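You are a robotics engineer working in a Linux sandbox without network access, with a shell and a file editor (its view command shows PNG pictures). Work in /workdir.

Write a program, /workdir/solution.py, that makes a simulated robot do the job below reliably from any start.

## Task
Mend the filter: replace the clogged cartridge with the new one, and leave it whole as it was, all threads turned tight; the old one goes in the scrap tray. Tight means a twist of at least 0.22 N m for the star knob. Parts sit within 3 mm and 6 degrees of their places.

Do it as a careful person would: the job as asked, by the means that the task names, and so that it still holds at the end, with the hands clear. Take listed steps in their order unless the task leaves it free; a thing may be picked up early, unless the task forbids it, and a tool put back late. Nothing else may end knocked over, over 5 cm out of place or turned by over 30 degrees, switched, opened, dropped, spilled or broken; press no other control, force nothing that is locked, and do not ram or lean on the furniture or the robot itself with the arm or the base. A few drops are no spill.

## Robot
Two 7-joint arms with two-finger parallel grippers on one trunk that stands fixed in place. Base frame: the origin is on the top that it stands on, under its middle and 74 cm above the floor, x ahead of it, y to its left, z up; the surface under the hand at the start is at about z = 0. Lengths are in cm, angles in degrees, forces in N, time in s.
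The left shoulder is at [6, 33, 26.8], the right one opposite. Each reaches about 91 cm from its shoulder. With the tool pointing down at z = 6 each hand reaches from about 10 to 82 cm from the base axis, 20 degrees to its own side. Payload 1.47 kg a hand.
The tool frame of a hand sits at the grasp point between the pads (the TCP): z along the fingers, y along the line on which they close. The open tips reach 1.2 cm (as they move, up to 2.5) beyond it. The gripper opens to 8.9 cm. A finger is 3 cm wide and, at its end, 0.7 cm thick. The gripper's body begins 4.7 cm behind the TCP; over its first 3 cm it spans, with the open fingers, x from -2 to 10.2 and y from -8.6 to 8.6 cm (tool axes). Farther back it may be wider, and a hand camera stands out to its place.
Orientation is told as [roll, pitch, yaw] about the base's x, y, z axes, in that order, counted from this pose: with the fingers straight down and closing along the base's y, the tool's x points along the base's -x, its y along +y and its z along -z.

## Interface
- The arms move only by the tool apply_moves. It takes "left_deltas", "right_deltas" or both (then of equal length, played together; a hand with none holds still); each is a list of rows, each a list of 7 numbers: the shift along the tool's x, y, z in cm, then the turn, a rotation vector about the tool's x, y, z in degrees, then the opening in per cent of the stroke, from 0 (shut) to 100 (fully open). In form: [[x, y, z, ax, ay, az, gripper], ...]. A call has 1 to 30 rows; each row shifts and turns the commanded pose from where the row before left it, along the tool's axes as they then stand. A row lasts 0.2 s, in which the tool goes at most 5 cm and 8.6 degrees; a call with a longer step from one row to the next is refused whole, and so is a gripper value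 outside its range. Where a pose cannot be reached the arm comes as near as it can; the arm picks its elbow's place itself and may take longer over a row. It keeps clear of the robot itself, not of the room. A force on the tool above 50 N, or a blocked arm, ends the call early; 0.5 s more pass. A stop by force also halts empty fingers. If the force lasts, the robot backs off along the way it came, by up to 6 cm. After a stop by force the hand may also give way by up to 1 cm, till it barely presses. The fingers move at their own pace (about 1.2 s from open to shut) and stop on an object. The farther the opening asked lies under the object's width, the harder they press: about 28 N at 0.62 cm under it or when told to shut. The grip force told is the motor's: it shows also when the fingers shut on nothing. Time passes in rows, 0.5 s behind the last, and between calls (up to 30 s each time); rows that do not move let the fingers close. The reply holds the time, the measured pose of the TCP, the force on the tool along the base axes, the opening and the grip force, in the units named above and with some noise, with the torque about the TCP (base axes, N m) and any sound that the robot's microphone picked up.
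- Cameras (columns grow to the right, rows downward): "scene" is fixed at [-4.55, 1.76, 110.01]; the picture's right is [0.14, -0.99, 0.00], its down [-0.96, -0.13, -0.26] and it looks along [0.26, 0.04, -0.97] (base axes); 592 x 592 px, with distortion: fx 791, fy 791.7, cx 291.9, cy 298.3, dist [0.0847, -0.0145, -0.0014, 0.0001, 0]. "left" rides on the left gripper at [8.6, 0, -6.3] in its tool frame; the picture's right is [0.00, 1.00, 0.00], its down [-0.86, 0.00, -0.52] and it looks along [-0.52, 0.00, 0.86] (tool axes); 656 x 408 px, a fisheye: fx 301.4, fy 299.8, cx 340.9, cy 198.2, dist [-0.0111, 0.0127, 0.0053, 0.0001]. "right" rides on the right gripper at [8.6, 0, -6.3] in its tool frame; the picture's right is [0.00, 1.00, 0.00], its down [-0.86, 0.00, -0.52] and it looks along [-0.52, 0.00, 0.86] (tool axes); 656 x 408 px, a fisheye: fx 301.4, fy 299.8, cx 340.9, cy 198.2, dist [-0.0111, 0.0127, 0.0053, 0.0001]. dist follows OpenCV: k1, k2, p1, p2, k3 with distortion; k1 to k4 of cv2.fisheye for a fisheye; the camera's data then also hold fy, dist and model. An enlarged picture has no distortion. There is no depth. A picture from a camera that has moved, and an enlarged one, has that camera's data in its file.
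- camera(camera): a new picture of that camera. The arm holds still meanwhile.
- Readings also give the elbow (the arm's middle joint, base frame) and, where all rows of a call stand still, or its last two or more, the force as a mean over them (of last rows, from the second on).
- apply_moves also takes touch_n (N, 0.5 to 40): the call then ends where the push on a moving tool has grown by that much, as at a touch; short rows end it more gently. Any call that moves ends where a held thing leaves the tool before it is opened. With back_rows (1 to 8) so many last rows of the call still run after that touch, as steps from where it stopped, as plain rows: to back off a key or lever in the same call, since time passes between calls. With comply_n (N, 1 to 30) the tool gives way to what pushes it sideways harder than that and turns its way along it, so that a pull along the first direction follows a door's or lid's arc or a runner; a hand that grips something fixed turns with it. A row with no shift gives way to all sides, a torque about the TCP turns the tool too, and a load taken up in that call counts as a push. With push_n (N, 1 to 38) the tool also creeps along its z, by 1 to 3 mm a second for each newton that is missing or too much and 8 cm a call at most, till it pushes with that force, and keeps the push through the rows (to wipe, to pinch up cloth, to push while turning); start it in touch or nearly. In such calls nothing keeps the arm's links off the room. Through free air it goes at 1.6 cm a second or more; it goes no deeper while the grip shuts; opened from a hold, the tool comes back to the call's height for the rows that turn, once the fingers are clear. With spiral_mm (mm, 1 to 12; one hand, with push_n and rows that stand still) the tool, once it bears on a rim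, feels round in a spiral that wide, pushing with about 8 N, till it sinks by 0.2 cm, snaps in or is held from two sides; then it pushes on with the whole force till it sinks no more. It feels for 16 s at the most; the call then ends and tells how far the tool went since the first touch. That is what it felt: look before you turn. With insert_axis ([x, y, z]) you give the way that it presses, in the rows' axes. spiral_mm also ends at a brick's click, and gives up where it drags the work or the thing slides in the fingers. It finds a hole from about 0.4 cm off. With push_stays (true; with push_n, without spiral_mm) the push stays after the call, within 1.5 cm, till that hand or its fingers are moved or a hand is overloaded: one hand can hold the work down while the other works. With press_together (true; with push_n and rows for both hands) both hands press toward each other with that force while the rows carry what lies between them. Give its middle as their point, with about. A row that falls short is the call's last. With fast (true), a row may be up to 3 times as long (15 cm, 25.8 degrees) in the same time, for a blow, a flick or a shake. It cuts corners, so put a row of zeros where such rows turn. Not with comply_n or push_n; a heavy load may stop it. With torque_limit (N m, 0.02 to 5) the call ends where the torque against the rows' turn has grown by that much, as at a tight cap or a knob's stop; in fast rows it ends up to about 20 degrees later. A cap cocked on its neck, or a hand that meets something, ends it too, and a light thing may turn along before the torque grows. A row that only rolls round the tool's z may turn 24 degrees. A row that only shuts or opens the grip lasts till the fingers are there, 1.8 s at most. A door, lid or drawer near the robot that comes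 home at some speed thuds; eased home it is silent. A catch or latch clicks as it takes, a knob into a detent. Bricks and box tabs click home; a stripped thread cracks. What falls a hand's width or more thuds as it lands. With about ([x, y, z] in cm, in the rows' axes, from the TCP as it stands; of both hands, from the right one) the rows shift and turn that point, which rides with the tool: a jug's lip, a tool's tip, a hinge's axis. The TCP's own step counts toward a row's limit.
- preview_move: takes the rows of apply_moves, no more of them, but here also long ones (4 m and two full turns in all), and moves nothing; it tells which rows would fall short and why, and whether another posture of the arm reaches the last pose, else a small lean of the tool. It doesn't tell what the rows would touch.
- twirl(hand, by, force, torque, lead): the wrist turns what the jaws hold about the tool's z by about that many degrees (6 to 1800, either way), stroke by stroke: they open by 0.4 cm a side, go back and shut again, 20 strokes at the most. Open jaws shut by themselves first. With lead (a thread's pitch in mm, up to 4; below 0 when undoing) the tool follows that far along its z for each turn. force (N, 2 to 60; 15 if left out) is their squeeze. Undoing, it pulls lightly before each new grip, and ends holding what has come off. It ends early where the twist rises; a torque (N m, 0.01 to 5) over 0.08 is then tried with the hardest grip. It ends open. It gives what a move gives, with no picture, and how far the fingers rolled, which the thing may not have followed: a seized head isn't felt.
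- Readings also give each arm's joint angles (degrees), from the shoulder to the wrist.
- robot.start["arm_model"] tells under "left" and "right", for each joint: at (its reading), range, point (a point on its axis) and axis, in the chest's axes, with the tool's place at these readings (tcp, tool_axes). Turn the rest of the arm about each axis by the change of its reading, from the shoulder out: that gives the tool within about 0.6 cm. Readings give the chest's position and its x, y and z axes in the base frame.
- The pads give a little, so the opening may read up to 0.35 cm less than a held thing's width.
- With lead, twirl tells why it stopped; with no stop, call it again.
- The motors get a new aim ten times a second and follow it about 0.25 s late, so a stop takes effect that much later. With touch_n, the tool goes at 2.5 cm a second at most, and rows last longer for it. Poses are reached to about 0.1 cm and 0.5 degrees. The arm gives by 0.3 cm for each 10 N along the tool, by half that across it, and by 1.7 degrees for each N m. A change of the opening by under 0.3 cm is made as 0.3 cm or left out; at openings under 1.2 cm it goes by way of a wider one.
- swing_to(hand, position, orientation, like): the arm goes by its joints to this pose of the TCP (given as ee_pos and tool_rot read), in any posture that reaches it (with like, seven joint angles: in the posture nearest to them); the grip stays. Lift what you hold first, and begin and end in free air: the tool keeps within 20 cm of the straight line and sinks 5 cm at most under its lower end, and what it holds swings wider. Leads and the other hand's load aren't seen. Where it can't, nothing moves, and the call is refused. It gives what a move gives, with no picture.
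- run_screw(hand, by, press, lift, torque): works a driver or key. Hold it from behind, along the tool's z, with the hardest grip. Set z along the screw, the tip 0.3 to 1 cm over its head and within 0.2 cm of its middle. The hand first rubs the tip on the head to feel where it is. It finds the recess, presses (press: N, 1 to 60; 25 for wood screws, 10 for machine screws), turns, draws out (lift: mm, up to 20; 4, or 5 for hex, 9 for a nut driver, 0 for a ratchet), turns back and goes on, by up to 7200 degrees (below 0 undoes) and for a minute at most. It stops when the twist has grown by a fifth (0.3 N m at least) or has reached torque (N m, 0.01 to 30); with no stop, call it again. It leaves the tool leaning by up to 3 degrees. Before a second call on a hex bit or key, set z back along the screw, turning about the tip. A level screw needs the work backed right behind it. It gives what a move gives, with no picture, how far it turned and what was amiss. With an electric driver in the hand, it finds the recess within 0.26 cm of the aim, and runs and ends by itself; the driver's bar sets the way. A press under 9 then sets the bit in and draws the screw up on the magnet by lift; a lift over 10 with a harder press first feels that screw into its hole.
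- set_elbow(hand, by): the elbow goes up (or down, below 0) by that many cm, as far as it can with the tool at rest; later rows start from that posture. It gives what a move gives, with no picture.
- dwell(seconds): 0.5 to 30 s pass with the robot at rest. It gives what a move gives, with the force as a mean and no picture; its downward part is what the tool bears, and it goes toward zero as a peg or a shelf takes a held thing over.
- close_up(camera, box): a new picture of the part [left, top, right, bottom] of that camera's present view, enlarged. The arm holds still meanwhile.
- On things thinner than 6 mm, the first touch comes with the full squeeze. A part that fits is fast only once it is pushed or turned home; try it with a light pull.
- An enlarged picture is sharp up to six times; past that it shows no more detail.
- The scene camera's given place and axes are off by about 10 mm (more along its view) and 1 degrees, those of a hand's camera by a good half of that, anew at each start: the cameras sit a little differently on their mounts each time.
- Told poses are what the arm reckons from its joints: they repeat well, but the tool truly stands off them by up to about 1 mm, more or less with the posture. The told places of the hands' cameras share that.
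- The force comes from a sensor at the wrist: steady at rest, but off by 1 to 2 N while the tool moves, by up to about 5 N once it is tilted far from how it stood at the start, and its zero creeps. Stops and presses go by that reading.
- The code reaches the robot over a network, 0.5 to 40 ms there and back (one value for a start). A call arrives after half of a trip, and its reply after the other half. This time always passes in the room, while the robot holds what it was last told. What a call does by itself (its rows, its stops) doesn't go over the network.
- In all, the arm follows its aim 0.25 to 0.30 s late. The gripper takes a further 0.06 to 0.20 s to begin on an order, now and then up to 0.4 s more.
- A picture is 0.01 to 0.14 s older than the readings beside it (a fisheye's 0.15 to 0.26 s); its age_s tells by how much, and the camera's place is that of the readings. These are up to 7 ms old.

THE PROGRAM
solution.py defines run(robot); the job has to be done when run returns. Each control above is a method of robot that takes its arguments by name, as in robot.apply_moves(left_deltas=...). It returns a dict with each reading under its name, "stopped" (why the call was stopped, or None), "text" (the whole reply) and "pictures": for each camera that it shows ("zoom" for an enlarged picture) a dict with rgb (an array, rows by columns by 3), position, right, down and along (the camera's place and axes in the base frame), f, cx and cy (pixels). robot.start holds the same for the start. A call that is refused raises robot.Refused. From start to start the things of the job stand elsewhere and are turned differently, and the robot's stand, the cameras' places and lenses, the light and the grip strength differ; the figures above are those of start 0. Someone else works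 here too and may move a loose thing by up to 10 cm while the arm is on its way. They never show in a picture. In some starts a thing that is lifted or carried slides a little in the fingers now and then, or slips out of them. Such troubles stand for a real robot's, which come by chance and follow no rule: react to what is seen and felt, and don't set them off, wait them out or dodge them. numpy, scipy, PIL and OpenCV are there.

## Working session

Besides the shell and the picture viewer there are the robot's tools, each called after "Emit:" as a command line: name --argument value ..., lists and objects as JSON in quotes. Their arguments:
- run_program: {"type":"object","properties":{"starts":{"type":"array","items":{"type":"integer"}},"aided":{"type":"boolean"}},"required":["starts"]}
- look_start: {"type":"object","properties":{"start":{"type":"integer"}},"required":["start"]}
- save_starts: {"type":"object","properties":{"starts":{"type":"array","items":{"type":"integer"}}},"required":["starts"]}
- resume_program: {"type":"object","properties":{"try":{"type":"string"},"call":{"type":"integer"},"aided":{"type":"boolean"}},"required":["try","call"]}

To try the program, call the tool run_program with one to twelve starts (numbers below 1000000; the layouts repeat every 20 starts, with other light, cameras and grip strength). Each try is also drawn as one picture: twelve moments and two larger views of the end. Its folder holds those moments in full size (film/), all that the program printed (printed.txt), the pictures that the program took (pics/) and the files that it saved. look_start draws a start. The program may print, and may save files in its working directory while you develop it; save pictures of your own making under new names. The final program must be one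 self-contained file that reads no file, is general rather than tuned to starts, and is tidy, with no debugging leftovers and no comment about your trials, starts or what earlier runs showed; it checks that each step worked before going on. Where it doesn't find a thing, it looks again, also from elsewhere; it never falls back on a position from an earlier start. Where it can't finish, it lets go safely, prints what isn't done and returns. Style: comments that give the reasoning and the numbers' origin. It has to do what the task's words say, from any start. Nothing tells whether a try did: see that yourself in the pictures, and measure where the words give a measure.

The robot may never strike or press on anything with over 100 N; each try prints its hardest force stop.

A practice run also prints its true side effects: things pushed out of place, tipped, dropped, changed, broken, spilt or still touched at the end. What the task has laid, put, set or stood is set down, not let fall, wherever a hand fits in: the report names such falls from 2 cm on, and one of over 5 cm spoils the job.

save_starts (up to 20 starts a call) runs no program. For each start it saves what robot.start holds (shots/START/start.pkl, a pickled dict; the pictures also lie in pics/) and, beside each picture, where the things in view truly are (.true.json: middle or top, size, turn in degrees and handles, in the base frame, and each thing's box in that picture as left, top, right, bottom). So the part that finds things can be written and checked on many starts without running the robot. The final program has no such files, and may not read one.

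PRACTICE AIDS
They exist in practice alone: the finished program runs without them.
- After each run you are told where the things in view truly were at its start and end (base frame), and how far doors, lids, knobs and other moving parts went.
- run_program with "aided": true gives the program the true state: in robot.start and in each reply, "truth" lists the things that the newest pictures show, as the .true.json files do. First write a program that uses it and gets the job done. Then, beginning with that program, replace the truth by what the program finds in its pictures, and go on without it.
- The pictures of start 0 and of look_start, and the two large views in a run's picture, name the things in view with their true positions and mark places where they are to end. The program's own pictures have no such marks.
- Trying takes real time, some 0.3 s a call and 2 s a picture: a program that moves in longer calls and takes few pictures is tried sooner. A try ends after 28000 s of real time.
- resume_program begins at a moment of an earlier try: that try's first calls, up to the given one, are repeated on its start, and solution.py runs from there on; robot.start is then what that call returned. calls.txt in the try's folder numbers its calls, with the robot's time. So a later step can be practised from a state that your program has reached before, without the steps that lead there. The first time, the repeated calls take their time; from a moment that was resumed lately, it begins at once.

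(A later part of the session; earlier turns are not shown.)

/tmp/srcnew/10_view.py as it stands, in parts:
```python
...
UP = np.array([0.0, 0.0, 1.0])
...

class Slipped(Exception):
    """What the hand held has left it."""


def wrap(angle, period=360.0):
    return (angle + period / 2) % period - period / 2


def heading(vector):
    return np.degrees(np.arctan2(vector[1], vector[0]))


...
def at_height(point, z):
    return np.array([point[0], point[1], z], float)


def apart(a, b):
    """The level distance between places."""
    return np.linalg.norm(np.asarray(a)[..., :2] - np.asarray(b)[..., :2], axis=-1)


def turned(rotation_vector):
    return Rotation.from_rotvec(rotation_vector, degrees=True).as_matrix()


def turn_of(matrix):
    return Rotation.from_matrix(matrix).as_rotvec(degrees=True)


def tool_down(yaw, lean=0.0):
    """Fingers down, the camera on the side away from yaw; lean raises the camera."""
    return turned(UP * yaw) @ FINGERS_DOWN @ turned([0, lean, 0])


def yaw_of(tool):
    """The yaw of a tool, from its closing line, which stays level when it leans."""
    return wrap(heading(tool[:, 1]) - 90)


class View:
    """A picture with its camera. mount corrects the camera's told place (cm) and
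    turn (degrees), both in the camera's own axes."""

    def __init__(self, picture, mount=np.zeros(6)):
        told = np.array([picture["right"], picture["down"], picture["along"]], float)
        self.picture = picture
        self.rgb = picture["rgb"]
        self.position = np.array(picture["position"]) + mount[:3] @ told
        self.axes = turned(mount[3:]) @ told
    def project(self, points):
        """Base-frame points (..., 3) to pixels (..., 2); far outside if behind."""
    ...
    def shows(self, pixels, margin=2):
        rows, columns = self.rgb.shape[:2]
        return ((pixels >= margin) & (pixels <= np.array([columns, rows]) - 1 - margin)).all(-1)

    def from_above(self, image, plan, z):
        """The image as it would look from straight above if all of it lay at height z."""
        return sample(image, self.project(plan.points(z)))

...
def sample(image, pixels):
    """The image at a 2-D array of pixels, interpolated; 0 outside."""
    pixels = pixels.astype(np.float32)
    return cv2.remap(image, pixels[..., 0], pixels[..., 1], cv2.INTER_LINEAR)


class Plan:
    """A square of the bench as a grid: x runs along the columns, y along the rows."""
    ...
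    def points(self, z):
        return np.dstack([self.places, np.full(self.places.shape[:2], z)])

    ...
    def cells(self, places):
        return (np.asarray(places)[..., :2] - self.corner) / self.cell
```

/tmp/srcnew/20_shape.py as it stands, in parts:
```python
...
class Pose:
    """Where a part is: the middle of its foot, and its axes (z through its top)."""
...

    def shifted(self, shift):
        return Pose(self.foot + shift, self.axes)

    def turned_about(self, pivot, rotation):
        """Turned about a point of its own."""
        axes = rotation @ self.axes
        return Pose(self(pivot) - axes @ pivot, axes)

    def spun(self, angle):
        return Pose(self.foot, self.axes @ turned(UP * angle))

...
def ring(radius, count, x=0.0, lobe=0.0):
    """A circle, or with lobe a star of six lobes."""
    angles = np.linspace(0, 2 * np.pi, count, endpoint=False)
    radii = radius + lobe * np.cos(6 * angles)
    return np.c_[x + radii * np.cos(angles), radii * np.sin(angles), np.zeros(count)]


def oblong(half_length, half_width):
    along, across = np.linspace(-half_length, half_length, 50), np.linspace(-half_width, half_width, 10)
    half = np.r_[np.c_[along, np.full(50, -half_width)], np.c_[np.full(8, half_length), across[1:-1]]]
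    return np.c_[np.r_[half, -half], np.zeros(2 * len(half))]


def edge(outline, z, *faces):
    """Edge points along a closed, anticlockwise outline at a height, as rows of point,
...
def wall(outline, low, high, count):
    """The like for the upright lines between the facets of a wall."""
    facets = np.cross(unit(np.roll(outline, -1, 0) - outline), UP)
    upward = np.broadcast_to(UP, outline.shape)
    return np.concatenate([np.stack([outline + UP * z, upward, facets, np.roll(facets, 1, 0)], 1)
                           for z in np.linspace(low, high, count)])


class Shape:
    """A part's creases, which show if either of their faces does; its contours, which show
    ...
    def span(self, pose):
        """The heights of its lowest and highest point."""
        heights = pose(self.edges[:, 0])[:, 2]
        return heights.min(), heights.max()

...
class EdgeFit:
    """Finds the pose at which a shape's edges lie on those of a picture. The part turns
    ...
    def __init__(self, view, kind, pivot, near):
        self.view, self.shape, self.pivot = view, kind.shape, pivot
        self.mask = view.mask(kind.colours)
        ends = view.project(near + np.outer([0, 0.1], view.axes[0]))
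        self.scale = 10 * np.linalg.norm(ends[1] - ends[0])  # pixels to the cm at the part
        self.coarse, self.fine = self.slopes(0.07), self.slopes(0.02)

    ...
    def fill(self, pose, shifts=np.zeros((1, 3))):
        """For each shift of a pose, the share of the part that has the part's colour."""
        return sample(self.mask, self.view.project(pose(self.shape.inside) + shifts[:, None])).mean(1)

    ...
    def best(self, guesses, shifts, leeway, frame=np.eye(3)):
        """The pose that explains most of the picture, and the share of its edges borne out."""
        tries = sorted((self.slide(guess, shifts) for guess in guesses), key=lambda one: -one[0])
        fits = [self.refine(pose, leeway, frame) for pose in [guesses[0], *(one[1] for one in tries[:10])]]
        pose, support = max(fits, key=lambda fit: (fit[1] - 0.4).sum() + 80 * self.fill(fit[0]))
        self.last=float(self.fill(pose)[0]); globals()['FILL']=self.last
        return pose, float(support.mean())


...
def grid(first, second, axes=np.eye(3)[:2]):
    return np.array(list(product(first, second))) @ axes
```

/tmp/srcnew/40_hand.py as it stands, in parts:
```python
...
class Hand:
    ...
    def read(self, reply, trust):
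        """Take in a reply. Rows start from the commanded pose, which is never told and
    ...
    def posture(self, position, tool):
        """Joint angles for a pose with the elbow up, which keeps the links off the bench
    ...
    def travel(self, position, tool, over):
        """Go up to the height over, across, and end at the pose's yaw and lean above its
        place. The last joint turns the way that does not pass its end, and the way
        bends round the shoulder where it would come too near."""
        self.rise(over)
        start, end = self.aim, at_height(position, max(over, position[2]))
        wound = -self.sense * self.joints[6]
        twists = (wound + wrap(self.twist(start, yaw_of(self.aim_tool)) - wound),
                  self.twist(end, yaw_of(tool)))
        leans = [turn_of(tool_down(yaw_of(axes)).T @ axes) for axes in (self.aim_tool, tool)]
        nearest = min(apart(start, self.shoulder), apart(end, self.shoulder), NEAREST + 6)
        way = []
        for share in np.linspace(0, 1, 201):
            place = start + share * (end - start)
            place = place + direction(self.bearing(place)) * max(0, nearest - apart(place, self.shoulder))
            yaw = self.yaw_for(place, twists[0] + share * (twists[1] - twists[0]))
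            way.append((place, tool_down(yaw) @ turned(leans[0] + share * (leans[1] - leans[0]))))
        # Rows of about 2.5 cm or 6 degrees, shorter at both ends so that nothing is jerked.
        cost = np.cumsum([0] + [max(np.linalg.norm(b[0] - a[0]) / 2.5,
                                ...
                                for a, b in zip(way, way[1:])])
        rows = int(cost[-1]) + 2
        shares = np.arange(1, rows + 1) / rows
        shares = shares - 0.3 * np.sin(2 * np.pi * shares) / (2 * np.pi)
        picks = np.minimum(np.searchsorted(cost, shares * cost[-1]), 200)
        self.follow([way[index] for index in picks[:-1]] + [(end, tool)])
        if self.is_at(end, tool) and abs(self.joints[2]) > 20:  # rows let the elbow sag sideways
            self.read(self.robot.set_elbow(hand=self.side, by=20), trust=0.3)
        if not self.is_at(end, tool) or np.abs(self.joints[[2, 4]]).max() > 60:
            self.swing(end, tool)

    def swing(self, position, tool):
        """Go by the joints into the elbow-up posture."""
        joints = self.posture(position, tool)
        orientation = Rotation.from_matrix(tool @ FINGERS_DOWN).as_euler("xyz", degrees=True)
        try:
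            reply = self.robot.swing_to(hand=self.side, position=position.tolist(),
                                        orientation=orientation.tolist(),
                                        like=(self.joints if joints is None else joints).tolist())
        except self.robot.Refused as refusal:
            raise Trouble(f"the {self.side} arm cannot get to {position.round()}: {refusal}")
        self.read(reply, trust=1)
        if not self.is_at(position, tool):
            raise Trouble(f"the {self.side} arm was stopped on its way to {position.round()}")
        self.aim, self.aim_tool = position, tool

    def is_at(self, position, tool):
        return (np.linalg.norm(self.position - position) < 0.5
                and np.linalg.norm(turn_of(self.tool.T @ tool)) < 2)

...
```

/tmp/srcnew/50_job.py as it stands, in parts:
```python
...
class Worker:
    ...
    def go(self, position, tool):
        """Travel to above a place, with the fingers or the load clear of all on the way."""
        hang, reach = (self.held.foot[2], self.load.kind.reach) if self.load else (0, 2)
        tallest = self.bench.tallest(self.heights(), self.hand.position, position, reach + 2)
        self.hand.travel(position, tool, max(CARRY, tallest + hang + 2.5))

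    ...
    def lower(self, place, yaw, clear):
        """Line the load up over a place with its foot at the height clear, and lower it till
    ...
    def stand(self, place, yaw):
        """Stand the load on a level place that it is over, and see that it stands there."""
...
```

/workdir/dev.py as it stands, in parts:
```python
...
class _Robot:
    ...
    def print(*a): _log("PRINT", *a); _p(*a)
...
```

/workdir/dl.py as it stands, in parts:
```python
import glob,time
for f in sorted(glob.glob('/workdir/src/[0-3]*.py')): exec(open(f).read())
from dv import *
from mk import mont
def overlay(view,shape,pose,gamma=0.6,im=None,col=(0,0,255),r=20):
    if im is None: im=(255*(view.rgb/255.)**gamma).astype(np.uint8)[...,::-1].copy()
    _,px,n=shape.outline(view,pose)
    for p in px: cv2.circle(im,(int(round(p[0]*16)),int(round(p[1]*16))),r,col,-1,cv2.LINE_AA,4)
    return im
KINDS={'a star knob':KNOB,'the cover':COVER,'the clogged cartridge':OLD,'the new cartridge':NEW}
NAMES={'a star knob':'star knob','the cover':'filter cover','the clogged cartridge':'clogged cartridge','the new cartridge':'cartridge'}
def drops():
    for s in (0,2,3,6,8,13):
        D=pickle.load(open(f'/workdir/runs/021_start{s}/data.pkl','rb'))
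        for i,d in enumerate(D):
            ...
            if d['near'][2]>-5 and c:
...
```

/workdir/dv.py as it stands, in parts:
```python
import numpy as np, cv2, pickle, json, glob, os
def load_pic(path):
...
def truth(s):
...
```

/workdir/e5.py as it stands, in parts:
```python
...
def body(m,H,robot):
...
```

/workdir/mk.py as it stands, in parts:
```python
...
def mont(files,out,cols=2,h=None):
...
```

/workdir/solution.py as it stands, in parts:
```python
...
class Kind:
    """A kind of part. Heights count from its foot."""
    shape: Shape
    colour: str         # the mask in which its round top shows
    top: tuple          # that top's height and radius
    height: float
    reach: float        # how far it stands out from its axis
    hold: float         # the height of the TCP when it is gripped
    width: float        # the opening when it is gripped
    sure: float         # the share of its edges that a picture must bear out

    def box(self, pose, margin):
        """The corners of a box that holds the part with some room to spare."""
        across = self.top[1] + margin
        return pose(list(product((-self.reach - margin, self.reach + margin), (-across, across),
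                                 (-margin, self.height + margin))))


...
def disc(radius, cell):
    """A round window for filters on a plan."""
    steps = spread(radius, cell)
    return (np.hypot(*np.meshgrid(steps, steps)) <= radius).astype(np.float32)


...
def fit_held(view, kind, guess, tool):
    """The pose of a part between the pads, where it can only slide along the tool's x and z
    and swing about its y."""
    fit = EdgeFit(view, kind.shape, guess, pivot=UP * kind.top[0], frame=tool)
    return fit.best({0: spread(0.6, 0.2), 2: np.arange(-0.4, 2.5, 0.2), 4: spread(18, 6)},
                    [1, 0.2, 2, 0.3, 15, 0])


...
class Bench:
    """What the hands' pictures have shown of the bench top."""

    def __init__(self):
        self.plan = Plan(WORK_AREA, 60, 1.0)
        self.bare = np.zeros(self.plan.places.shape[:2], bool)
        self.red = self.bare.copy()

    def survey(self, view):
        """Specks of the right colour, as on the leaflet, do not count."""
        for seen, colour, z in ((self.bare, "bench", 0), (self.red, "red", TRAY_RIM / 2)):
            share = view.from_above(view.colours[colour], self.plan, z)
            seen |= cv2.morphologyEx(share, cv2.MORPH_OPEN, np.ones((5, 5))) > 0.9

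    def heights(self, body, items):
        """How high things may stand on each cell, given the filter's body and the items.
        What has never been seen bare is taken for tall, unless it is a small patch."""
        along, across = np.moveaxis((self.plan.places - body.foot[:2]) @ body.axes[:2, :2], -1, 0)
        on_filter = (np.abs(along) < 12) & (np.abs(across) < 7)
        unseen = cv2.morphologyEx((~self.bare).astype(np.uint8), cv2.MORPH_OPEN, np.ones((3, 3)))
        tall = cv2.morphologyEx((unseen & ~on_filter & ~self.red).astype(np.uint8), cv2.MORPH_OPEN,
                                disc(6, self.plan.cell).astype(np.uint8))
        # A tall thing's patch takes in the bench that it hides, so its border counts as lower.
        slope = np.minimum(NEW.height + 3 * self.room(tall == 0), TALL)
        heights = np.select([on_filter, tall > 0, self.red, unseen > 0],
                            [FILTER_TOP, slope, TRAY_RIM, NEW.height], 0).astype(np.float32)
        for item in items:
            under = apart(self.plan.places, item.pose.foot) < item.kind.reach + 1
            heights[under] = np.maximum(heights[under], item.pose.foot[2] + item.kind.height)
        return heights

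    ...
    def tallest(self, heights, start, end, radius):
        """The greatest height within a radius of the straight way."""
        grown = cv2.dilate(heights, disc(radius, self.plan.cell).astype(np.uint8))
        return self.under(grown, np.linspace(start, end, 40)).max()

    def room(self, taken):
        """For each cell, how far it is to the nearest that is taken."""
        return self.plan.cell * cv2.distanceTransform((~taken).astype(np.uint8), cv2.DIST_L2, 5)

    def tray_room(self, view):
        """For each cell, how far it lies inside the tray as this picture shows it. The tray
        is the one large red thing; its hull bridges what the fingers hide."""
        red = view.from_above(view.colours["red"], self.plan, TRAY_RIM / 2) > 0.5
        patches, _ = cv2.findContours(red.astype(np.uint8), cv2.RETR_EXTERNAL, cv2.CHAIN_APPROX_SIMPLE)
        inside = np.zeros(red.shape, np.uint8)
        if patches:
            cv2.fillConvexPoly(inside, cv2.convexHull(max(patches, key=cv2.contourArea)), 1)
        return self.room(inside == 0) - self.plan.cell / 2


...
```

View /workdir/v/a.png

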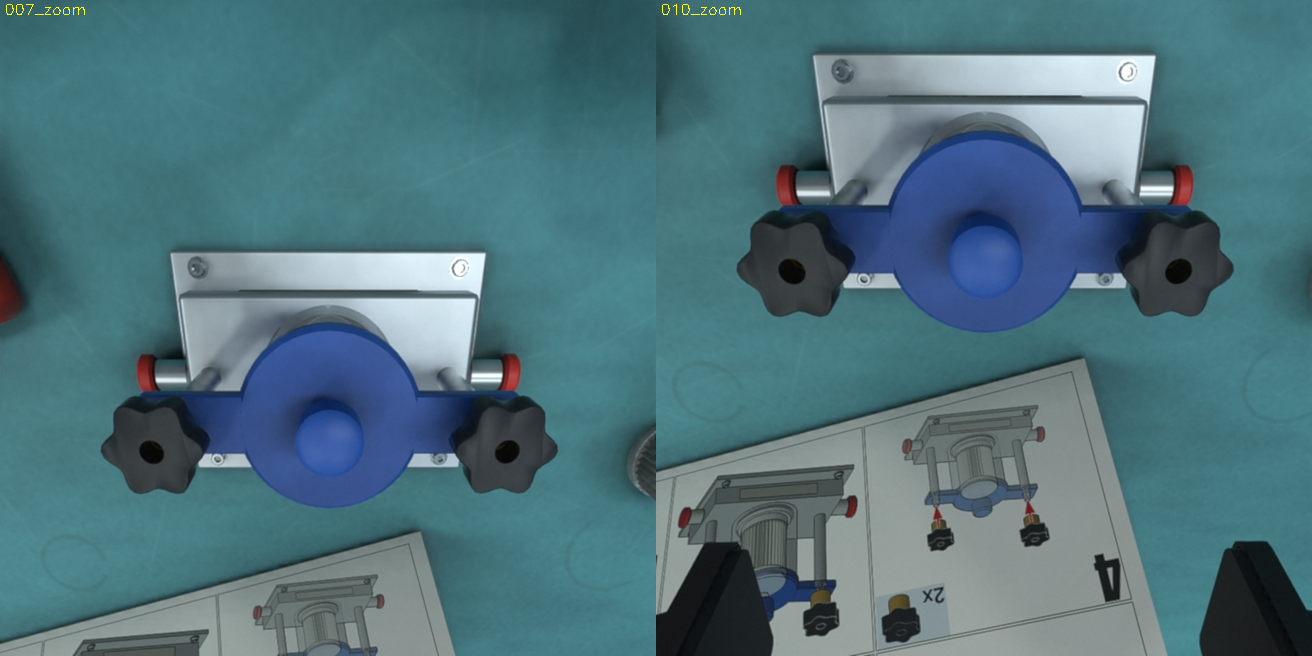

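```bash
cd /workdir && python -c "
import json
for t in json.load(open('shots/0/pics/000_scene.true.json'))['things']: print({k:v for k,v in t.items() if k!='box'})
import pickle
s=pickle.load(open('shots/0/start.pkl','rb')); print(s['arm_model']['left'])
"; cat runs/01[2-9]*/log.txt runs/020*/log.txt | grep -o "twirl(.*" | sed 's/twirl([^)]*) -> //; s/\[.*//; s/[0-9.]\+/N/g' | sort | uniq -c | sort -rn | head; cat e5.py
```

```text
{'name': 'cartridge', 'centre': [34.2, 32.8, 3.2], 'size': [5.0, 5.0, 6.4], 'yaw': 28.0, 'tilt': 0, 'foot_top_z': [0.0, 6.4]}
{'name': 'filter cover', 'centre': [29.0, 12.0, 7.7], 'size': [14.8, 7.4, 10.5], 'yaw': -90.0, 'tilt': 0, 'foot_top_z': [2.4, 12.9]}
{'name': 'star knob', 'centre': [29.0, 18.2, 12.0], 'size': [3.4, 3.4, 3.0], 'yaw': -90.0, 'tilt': 0, 'foot_top_z': [10.5, 13.5]}
{'name': 'star knob', 'centre': [29.0, 5.8, 12.0], 'size': [3.4, 3.4, 3.0], 'yaw': -90.0, 'tilt': 0, 'foot_top_z': [10.5, 13.5]}
{'name': 'clogged cartridge', 'centre': [29.0, 12.0, 6.2], 'size': [5.0, 5.0, 6.4], 'yaw': -90.0, 'tilt': 0, 'foot_top_z': [3.0, 9.4]}
{'name': 'scrap tray', 'top': [21.6, -13.9, 0.4], 'size': [15.8, 13.8], 'yaw': -72.0}
{'name': 'leaflet', 'centre': [54.5, 0.7, 13.3], 'size': [42.0, 19.3, 26.5], 'yaw': -73.0, 'tilt': 0, 'foot_top_z': [0.0, 26.5]}
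{'name': 'scrap tray', 'centre': [21.6, -13.9, 1.5], 'size': [17.0, 15.0, 3.0], 'yaw': -72.0, 'tilt': 0, 'foot_top_z': [0.0, 3.0]}
{'at': [-88.73, -14.11, 20.18, 101.14, 4.84, 92.12, 111.07], 'range': [[-175.0, 175.0], [-116.0, 118.0], [-175.0, 175.0], [-3.0, 181.0], [-175.0, 175.0], [-95.0, 178.0], [-175.0, 175.0]], 'point': [[6.0, 33.0, 0.0], [6.0, 33.0, 0.0], [5.84, 25.86, 28.42], [7.76, 30.59, 29.62], [20.57, 62.03, 38.61], [20.57, 62.03, 38.61], [23.3, 69.12, 28.91]], 'axis': [[0.0, 0.0, -1.0], [-0.9998, 0.0222, 0.0], [0.0054, 0.2438, -0.9698], [-0.931, 0.3553, 0.0841], [-0.3592, -0.9325, -0.0372], [-0.9331, 0.3595, -0.0002], [-0.0003, -0.0002, 1.0]], 'slides': [False, False, False, False, False, False, False], 'tcp': [23.31, 69.13, 13.93], 'tool_axes': [[-1.0, 0.0001, -0.0003], [0.0001, 1.0, 0.0002], [0.0003, 0.0002, -1.0]]}
    105  
     63 the twist at the wrist rose to the torque asked for 
     29 it has come off its thread and is still held 
      2 it turns too hard, or the strokes slip, at about N N m 
def tq(h,n=3):
    v=[]
    for _ in range(n):
        h.read(h.robot.dwell(seconds=0.5),trust=0); v.append(h.reply['left_ft_torque'][2])
    return round(np.mean(v),2),round(np.std(v),2)
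def curve(m,h,sign,n,tag,d=3):
    z=tq(h); h.grip(0); o=[('open',z),('shut',tq(h),h.reply['left_grasp_force'])]
    for i in range(n):
        h.follow([(h.aim,h.aim_tool@turned([0,0,sign*d]))],still=1)
        t=tq(h)
        k=min([x for x in h.reply.get('truth',[]) if 'knob' in x['name']],key=lambda x:apart(x['centre'],h.position),default={'yaw':None})
        o.append((round(wrap(yaw_of(h.tool)-m.filter_yaw()),1),t[0],t[1],k['yaw']))
        if abs(t[0])>0.55: break
    _log(tag,str(o).replace('np.float64','')); h.grip(5)

def ky(h):
    k=min([x for x in h.reply.get('truth',[]) if 'knob' in x['name']],key=lambda x:apart(x['centre'],h.position),default={'yaw':None,'foot_top_z':None})
    return k['yaw'],k['foot_top_z'],[(x['tilt'],x['foot_top_z']) for x in h.reply['truth'] if 'cover' in x['name']]

def body(m,H,robot):
    h=m.hand=H['left']; h.opening=100*5/STROKE
    s=h.twirl(-720,0.8); _log('TW undo',h.reply['fingers rolled'],ky(h),s[:80]); h.grip(5)
    h.rise(22); m.straddle_knob(1); _log('TW',ky(h))
    for i in range(10):
        s=h.twirl(30,0.05); _log('TW 0.05',h.reply['fingers rolled'],ky(h),s[:80])
        if s: break
    for t in (0.05,0.15,0.35,0.35):
        s=h.twirl(1800,t); _log('TW',t,h.reply['fingers rolled'],ky(h),s[:80])
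    h.rise(22); m.straddle_knob(-1); _log('TW',ky(h))
    for t in (0.05,0.05,0.05,0.15,0.15,0.35,0.35,0.35,0.5,0.5):
        s=h.twirl(1800,t); _log('TW',t,h.reply['fingers rolled'],ky(h),s[:80])
```

```bash
cd /workdir && cat > t6.py <<'E'
from dl import *
import re
# plan views of the filter at several heights, from the calibration pictures
st=pickle.load(open(sorted(glob.glob('runs/014_start0/state_*.pkl'))[0],'rb')) if glob.glob('runs/014_start0/state_*.pkl') else None
D=pickle.load(open('runs/021_start0/data.pkl','rb')); mount=D[0]['mount']; body=Pose(*D[0]['body']); print(body.foot,body.spin)
P=[p for p in sorted(glob.glob('runs/021_start0/pics/*.png')) if 'zoom' not in p and 'scene' not in p]
L=[]
for p in P[2:8]:
    v=View(load_pic(p),mount)
    if not v.shows(v.project(body.foot),40): continue
    for z in (0.6,2.4):
        im=v.from_above(v.rgb,Plan(body.foot,13,0.06),z)[...,::-1].copy()
        for k in range(-12,13,2):
            c=int((k+13)/0.06); cv2.line(im,(c,0),(c,8),(0,255,255)); cv2.line(im,(0,c),(8,c),(0,255,255))
        L.append(im)
mont(L[:6],'v/a.png',3)
E
python t6.py
```

```text
[28.82699259 12.07265228  0.        ] -89.84778548731997
```

View /workdir/v/a.png

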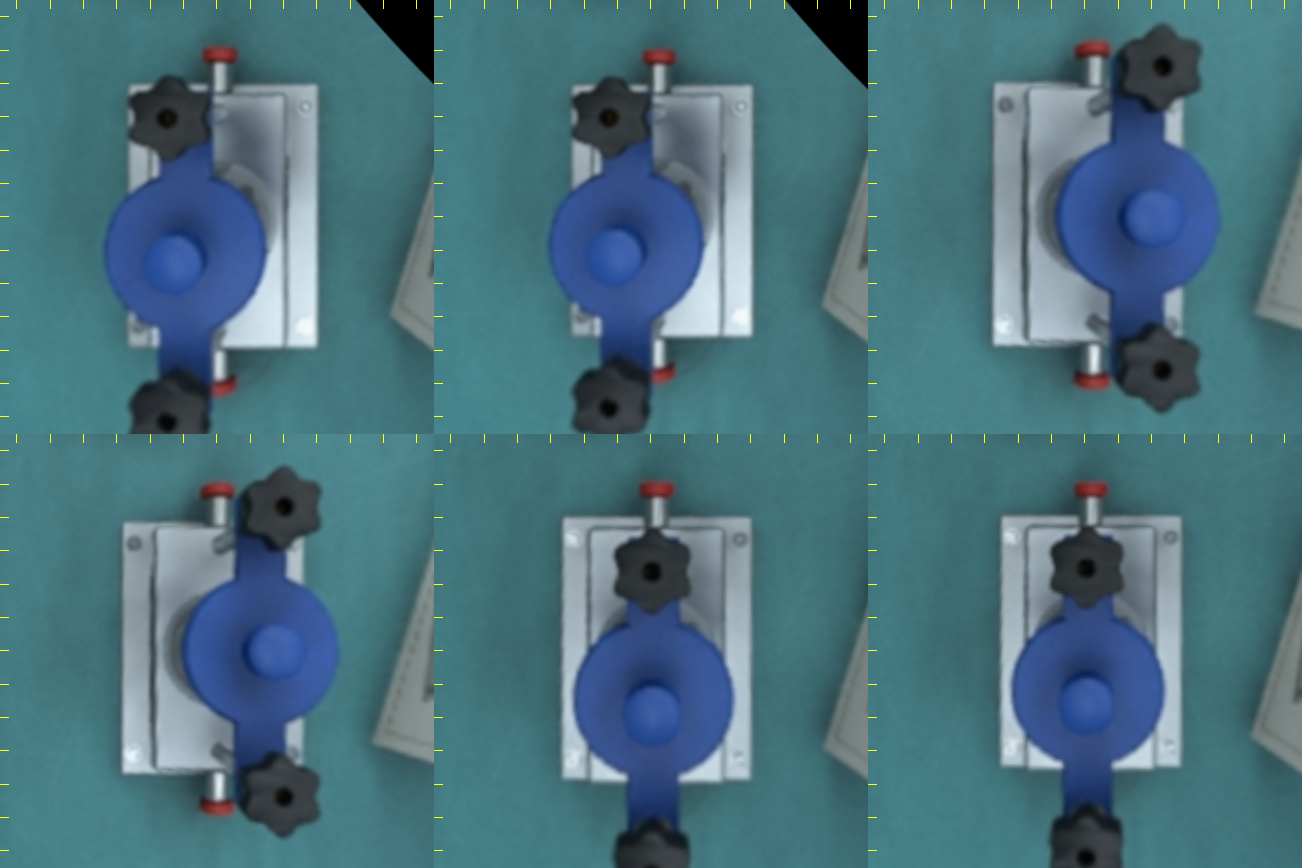

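```bash
cd /workdir && cat > src/00_head.py <<'E'
"""Mend the filter: both star knobs and the cover off, the clogged cartridge into the scrap tray,
the new one onto its seat, the cover and the knobs on again, and the knobs tight.

Each part is measured with a hand's camera, by laying its edges on those of an enlarged picture:
before it is gripped, while it is held and after it is let go. So a part that was moved, has slid
in the fingers or has fallen is noticed, looked for, stood upright and taken anew.

Lengths are in cm and angles in degrees, in the base frame. The sizes of the parts and of the
filter are as measured on them; where they stand is found in the pictures.
"""
import re
from contextlib import suppress
from dataclasses import dataclass, replace
from functools import cached_property
from itertools import product

import cv2
import numpy as np
from scipy.optimize import least_squares
from scipy.spatial.transform import Rotation

# The robot
STROKE = 8.88                       # the gripper's full opening
TIP, FINGER = 2.5, 1.5              # how far the shut tips reach past the TCP; half their width
NEAREST, FARTHEST = 18.5, 68.0      # the ring round a shoulder that fingers reach pointing down
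WORK_AREA, WORK_SPAN = (35, 0), 72  # the middle and half width of a square round both rings
# Leaning back farther, the gripper's body hangs lower than the tips; leaning forward farther,
# the wrist does. Past STEEP the wrist comes down low enough to need a clear lane.
LEAST_LEAN, STEEP, MOST_LEAN = -25, 30, 65

# The filter: how far its studs stand from its axis, and heights over the bench
STUD, STUD_TOP, FILTER_TOP = 6.2, 12.5, 13.5
COVER_SEAT, CARTRIDGE_SEAT, KNOB_SEAT = 2.4, 3.0, 10.5
THREAD_START = 11.2                 # where a knob's foot comes to rest before it is turned
PITCH = 1.25                        # of the studs' M8 thread, in mm
# Twists in N m: a good margin over the 0.22 asked for, yet under the 0.5 where the pads slip
SNUG, TIGHT = 0.35, 0.45

# The other things on the bench
TRAY_FLOOR, TRAY_RIM = 0.4, 3.0
TALL = 27.0                         # the leaflet on its easel

# Moving about
SURVEY = 34.0                       # the TCP's height for a wide view
CARRY = 23.0                        # its least in travel: the gripper's body clears the leaflet
HOVER = 7.5                         # over a grip: the tips clear the part, the camera sees it all
SPARE = 2.4                         # how much wider than a part the fingers open round it
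BRISK, GENTLE = 0.5, 0.2            # cm a row going down: through free air, and onto a seat


E
python - <<'E'
import re
s=open('/workdir/src/10_view.py').read()
s=s.replace('''    return wrap(heading(tool[:, 1]) - 90)

''','''    return wrap(heading(tool[:, 1]) - 90)


def lean_of(tool):
    return np.degrees(np.arctan2(tool[2, 0], -tool[2, 2]))


def along_sight(eye, point, z):
    """Where the line of sight through a point meets the height z."""
    return eye + (point - eye) * (z - eye[2]) / (point[2] - eye[2])

''')
open('/workdir/src/10_view.py','w').write(s)

s=open('/workdir/src/20_shape.py').read()
s=s.replace('''        self.last=float(self.fill(pose)[0]); globals()['FILL']=self.last
        return pose, float(support.mean())
''','''        return pose, float(support.mean() * min(1, self.fill(pose)[0] / self.least_fill))
''')
s=s.replace('''        """The pose that explains most of the picture, and the share of its edges borne out."""''',
'''        """The pose that explains most of the picture, and the share of its edges borne out,
        which counts for less where the part's colour is lacking."""''')
s=s.replace('''        self.mask = view.mask(kind.colours)
''','''        self.mask, self.least_fill = view.mask(kind.colours), kind.least_fill
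''')
s=s.replace('''    def shifted(self, shift):''','''    def upright(self, z):
        """Stood straight, with its foot at the height z."""
        return Pose(at_height(self.foot, z), turned(UP * self.spin))

    def shifted(self, shift):''')
open('/workdir/src/20_shape.py','w').write(s)
E
cat > src/30_parts.py <<'E'
# --------------------------------------------------------------------------
# The parts, and how they are found in a picture
# --------------------------------------------------------------------------

@dataclass(frozen=True)
class Grip:
    """Where the fingers can close on a part."""
    height: float           # of the TCP, along the part's axis from its foot
    width: float
    endwise: bool = False   # whether they close along that axis instead of across it


@dataclass(frozen=True)
class Kind:
    """A kind of part. Heights count from its foot."""
    shape: Shape
    colours: tuple      # the masks in which it shows
    top: tuple          # the height and radius of its round top
    middle: float       # the height about which its colour gathers, however it lies
    height: float
    reach: float        # how far it stands out from its axis
    grip: Grip          # by which it is fitted
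    other_grip: Grip    # for where it lies against something
    rests: tuple        # the tilts at which it can come to rest
    sure: float         # the share of its edges that a picture must bear out
    least_fill: float   # the share of it that shows in its colour, at the least

    def box(self, pose, margin):
        """The corners of a box that holds the part with some room to spare."""
        across = self.top[1] + margin
        return pose(list(product((-self.reach - margin, self.reach + margin), (-across, across),
                                 (-margin, self.height + margin))))

    def spins(self, pose, step):
        return [pose.spun(angle) for angle in spread(self.shape.period / 2, step)]


def cover_shape():
    """Blue on blue shows poorly, so of the lid only the contours and the holes count."""
    lid, bar, head, bowl = ring(3.7, 60), oblong(7.4, 1.2), ring(1.25, 20), ring(3.35, 30)
    beside, beyond = np.abs(lid[:, 1]) > 1.5, np.abs(bar[:, 0]) > 3.8
    return Shape([edge(ring(0.55, 16, x), 8.1, "above") for x in (-STUD, STUD)],
                 [edge(lid, 7.95, "outside", "above")[beside], edge(lid, 7.3, "outside", "below")[beside],
                  edge(bar, 8.0, "outside", "above")[beyond], edge(bar, 7.45, "outside", "below")[beyond],
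                  edge(head, 10.45, "outside", "above"), wall(head, 9.2, 10.3, 4),
                  edge(bowl, 0, "outside", "below"), wall(bowl, 0.5, 6.5, 8)],
                 discs=[(8.0, 3.6), (10.4, 1.2)], period=180)


def knob_shape():
    """A black star on a brass hub, with a bore through both."""
    star, hub = ring(1.586, 60, lobe=0.193), ring(0.925, 36)
    return Shape([edge(star, 3.0, "outside", "above"), edge(star, 1.68, "outside", "below"),
                  edge(ring(0.42, 36), 3.0, "above"), edge(hub, 0, "outside", "below"),
                  edge(ring(0.42, 36), 0, "below")],
                 [wall(hub, 0.1, 1.6, 10), wall(star, 1.9, 2.8, 5)],
                 discs=[(0.0, 0.9), (0.8, 0.9), (1.68, 1.5), (2.3, 1.38), (3.0, 1.38)], period=60)


def cartridge_shape():
    """Pleats between two caps, of which only the lower has a hole."""
    cap = ring(2.5, 60)
    return Shape([edge(cap, 6.3, "outside", "above"), edge(cap, 5.68, "outside"),
                  edge(cap, 0.7, "outside"), edge(cap, 0, "outside", "below"),
                  edge(ring(1.05, 36), 0, "below")],
                 [wall(cap, 0.15, 0.55, 2), wall(cap, 5.85, 6.2, 2), wall(ring(2.35, 30), 1, 5.4, 10)],
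                 discs=[(0.5, 2.4), (5.9, 2.4)])


# The grips are high enough that the tips clear the bench (knob) and the lid (cover), and that the
# gripper's body clears the studs (cartridge).
KNOB = Kind(knob_shape(), ("dark", "tan"), top=(3.0, 1.5), middle=2.0, height=3.0, reach=1.8,
            grip=Grip(2.8, 3.4), other_grip=Grip(1.5, 3.0, endwise=True),
            rests=(0, 65, 90, 180), sure=0.58, least_fill=0.3)
COVER = Kind(cover_shape(), ("blue",), top=(8.1, 3.7), middle=8.0, height=10.5, reach=7.4,
             grip=Grip(10.8, 2.5), other_grip=Grip(2.5, 6.7),
             rests=(0, 88, 135), sure=0.33, least_fill=0.6)
NEW = Kind(cartridge_shape(), ("pale",), top=(6.4, 2.5), middle=3.2, height=6.4, reach=2.5,
           grip=Grip(5.5, 4.9), other_grip=Grip(3.2, 6.4, endwise=True),
           rests=(0, 90, 180), sure=0.58, least_fill=0.1)
OLD = replace(NEW, colours=("tan",))


def disc(radius, cell):
    """A round window for filters on a plan."""
    steps = np.sort(spread(radius, cell))
    return (np.hypot(*np.meshgrid(steps, steps)) <= radius).astype(np.uint8)


def sightings(view, kind, z, lead):
    """Points at which a part of this kind may show if it rests at the height z, the likeliest
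    first: its colours gather in a patch of its size, with bench round it, and near a lead."""
    plan = Plan(WORK_AREA, WORK_SPAN, 0.4)
    height, radius = kind.top
    mask, bench = (view.from_above(view.mask(colours), plan, z + height)
                   for colours in (kind.colours, ["bench"]))
    size = radius / plan.cell
    patch = cv2.GaussianBlur(mask, (0, 0), 0.6 * size) - cv2.GaussianBlur(mask, (0, 0), 1.5 * size)
    bench = cv2.GaussianBlur(bench, (0, 0), 6 / plan.cell)
    peaks = (patch == cv2.dilate(patch, disc(radius, plan.cell))) & (patch > 0.1) & (bench > 0.1)
    merit = patch + bench - (0 if lead is None else apart(plan.places, lead) / 100)
    return list(plan.points(z + height)[peaks][np.argsort(-merit[peaks])])


def fit_standing(view, kind, guess, reach, rise):
    """The pose of a part that stands within reach of a guess, and within rise of its height."""
    fit = EdgeFit(view, kind, UP * kind.top[0], guess(UP * kind.top[0]))
    return fit.best(kind.spins(guess, 6), grid(spread(reach, 0.15), spread(reach, 0.15)),
                    [3, 3, rise, 0, 0, 0])


def fit_lying(view, kind, guess, reach):
    """The like for a part that does not stand. It may have rolled, and a cartridge may lie the
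    other way round, which shows only where an end is in sight."""
    middle = UP * kind.middle
    guesses = kind.spins(guess, 10)
    if not kind.shape.period:
        guesses.append(guess.turned_about(middle, turned(guess.axes[:, 0] * 180)))
    return EdgeFit(view, kind, middle, guess(middle)).best(
        guesses, grid(spread(reach, 0.15), spread(reach, 0.15)), [3, 3, 0.5, 10, 10, 20])


def fit_fallen(view, kind, point, floors):
    """The pose of a part that shows at a point, and rests in any way on one of these heights.
    Of its spins only those are tried that bring it lowest."""
    middle, guesses = UP * kind.middle, []
    for tilt in kind.rests:
        poses = kind.spins(Pose([0, 0, 0], turned([tilt, 0, 0])), 10)
        rises = [pose(middle)[2] - kind.shape.span(pose)[0] for pose in poses]
        bearings = range(0, 360, 12) if tilt % 180 else [0]
        shown = middle if tilt else UP * (kind.middle + kind.top[0]) / 2
        for (pose, rise), floor, bearing in product(zip(poses, rises), floors, bearings):
            if rise < min(rises) + 0.07:
                axes = turned(UP * bearing) @ pose.axes
                z = floor + rise + (axes @ (shown - middle))[2]
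                guesses.append(Pose(along_sight(view.position, point, z) - axes @ shown, axes))
    reach = spread(1.3 + kind.reach / 3, 0.2)
    return EdgeFit(view, kind, middle, point).best(guesses, grid(reach, reach), [3, 3, 0.5, 10, 10, 20])


def fit_held(view, kind, guess, tool, swing):
    """The pose of a part between the pads, where it can only slide along the tool's x and z
    and swing about its y."""
    pivot = UP * kind.top[0]
    guesses = [pose.turned_about(pivot, turned(tool[:, 1] * angle))
               for angle in spread(swing, 6) for pose in (kind.spins(guess, 15) if kind is KNOB else [guess])]
    shifts = grid(spread(swing / 30, 0.15), np.arange(-0.4, 2.5, 0.15), tool.T[[0, 2]])
    return EdgeFit(view, kind, pivot, guess(pivot)).best(guesses, shifts, [1, 0.2, 2, 0.3, 15, 0], tool)


E
cat > src/35_bench.py <<'E'
# --------------------------------------------------------------------------
# The bench: where there is room, and where the tray is
# --------------------------------------------------------------------------

def hand_outline(gap):
    """Points of the underside of the hand at an opening, in the tool's axes: the finger tips,
    their knuckles, the gripper's body, the camera and the wrist."""
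    blocks = [(-FINGER, FINGER, gap / 2 + 0.9, 2.2), (-FINGER, FINGER, gap / 2 + 3.9, -2.5),
              (-2, 10.2, 8.6, -4.7), (10, 13, 3, -6), (-6, -2, 5, -12)]
    return np.array([(x, y, z) for near, far, side, z in blocks
                     for x in np.linspace(near, far, 6) for y in np.linspace(-side, side, 9)])


class Bench:
    """What the hands' pictures have shown of the bench top."""

    def __init__(self):
        self.plan = Plan(WORK_AREA, WORK_SPAN, 1.0)
        self.bare = np.zeros(self.plan.places.shape[:2], bool)
        self.red = self.bare.copy()

    def survey(self, view):
        """Specks of the right colour, as on the leaflet, do not count."""
        for seen, colour, z in ((self.bare, "bench", 0), (self.red, "red", TRAY_RIM / 2)):
            share = view.from_above(view.colours[colour], self.plan, z)
            seen |= cv2.morphologyEx(share, cv2.MORPH_OPEN, np.ones((5, 5))) > 0.9

    def footprint(self, item):
        corners = np.round(self.plan.cells(item.pose(item.kind.shape.edges[:, 0]))).astype(np.int32)
        covered = cv2.fillConvexPoly(np.zeros(self.bare.shape, np.uint8), cv2.convexHull(corners), 1)
        return cv2.dilate(covered, np.ones((3, 3))) > 0

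    def heights(self, body, items, without=None):
        """How high things may stand on each cell, given the filter's body and the items.
        What has never been seen bare is taken for tall, unless it is a small patch."""
        along, across = np.abs(np.moveaxis((self.plan.places - body.foot[:2]) @ body.axes[:2, :2], -1, 0))
        unseen = ~self.bare & ~self.red & ((along > 12) | (across > 7))
        if without:
            unseen &= ~self.footprint(without)
        unseen = cv2.morphologyEx(unseen.astype(np.uint8), cv2.MORPH_OPEN, np.ones((3, 3)))
        tall = cv2.morphologyEx(unseen, cv2.MORPH_OPEN, disc(6, self.plan.cell))
        layers = [
            (np.hypot(along - STUD, across) < 2.2, STUD_TOP),
            ((along < 8) & (across < 4.4) | (along < 10.5) & (across < 1.5), COVER_SEAT),  # block, ports
            ((along < 8.2) & (across < 6), 0.7),  # the plate under it
            # A tall thing's patch takes in the bench that it hides, so its border counts as lower.
            (tall > 0, np.minimum(NEW.height + 3 * self.room(tall == 0), TALL)),
            (self.room(~self.red) > 3.5, TRAY_FLOOR),
            (self.red, TRAY_RIM),
            (unseen > 0, NEW.height),
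        ]
        heights = np.select(*zip(*layers), 0).astype(np.float32)
        for item in items:
            if item is not without:
                heights = np.maximum(heights, self.footprint(item) * np.float32(item.kind.shape.span(item.pose)[1]))
        return heights

    def under(self, values, places):
        """The values of the cells at these places."""
        return sample(values, self.plan.cells(places).reshape(1, -1, 2)).reshape(np.shape(places)[:-1])

    def crowding(self, heights, points):
        """A cost for how these points dip into things: a deep dip anywhere is likely to be a
        touch, and where there is no way without one, the fewer the better."""
        dips = np.maximum(self.under(heights, points) - points[:, 2], 0)
        return 15 * min(dips.max(), 2) + 30 * dips.mean()

    def tallest(self, heights, start, end, radius):
        """The greatest height within a radius of the straight way."""
        return self.under(cv2.dilate(heights, disc(radius, self.plan.cell)), np.linspace(start, end, 40)).max()

    def room(self, taken):
        """For each cell, how far it is to the nearest that is taken."""
        return self.plan.cell * cv2.distanceTransform((~taken).astype(np.uint8), cv2.DIST_L2, 5)

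    def tray_room(self, view):
        """For each cell, how far it lies inside the tray as this picture shows it. The tray
        is the one large red thing; its hull bridges what the fingers hide."""
        red = view.from_above(view.colours["red"], self.plan, TRAY_RIM / 2) > 0.5
        patches, _ = cv2.findContours(red.astype(np.uint8), cv2.RETR_EXTERNAL, cv2.CHAIN_APPROX_SIMPLE)
        inside = np.zeros(red.shape, np.uint8)
        if patches:
            cv2.fillConvexPoly(inside, cv2.convexHull(max(patches, key=cv2.contourArea)), 1)
        return self.room(inside == 0) - self.plan.cell / 2


E
python - <<'E'
s=open('/workdir/src/40_hand.py').read()
s=s.replace('''        leans = [turn_of(tool_down(yaw_of(axes)).T @ axes) for axes in (self.aim_tool, tool)]
''','''        leans = [turn_of(tool_down(yaw_of(axes)).T @ axes) for axes in (self.aim_tool, tool)]
''')
s=s.replace('''        if not self.is_at(end, tool) or np.abs(self.joints[[2, 4]]).max() > 60:
            self.swing(end, tool)

    def swing(self, position, tool):
        """Go by the joints into the elbow-up posture."""
''','''        if not self.is_at(end, tool) or np.abs(self.joints[[2, 4]]).max() > 60:
            self.swing(end, tool)
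        if not self.is_at(end, tool):
            raise Blocked(f"the {self.side} arm cannot get to {end.round()}")

    def swing(self, position, tool):
        """Go by the joints into the elbow-up posture, if there is a way."""
''')
a=s.index("        try:\n            reply = self.robot.swing_to"); b=s.index("    def is_at")
s=s[:a]+'''        with suppress(self.robot.Refused):
            self.read(self.robot.swing_to(hand=self.side, position=position.tolist(),
                                          orientation=orientation.tolist(),
                                          like=(self.joints if joints is None else joints).tolist()), trust=1)
            if self.is_at(position, tool):
                self.aim, self.aim_tool = position, tool

'''+s[b:]
open('/workdir/src/40_hand.py','w').write(s)
s=open('/workdir/src/10_view.py').read()
s=s.replace('''class Slipped(Exception):''','''class Blocked(Trouble):
    """An arm did not get to a pose."""


class Slipped(Exception):''')
open('/workdir/src/10_view.py','w').write(s)
E
grep -h -i "cannot get\|was stopped on" runs/*/log.txt runs/*/printed.txt | cut -c1-330 | sort -u | head -5
```

```text
  96.3 #62  p19   !! swing Trouble the left arm cannot get to [14. 64. 38.]: it found no way there; nothing moved
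  96.3 #62  p19  !! park Trouble the left arm cannot get to [14. 64. 38.]: it found no way there; nothing moved
  96.3 #62  p19  PRINT Stopped: the left arm cannot get to [14. 64. 38.]: it found no way there; nothing moved. Not done: find the filter, the new cartridge and the tray; take the first knob off; take the second knob off; take the cover off; put the clogged cartridge in the tray; seat the new cartridge; put the cover on; screw t
 742.3 #201  !! swing Trouble the left arm cannot get to [-1. 33. 23.]: it found no way there; nothing moved
 742.3 #201 !! pick Trouble the left arm cannot get to [-1. 33. 23.]: it found no way there; nothing moved
```

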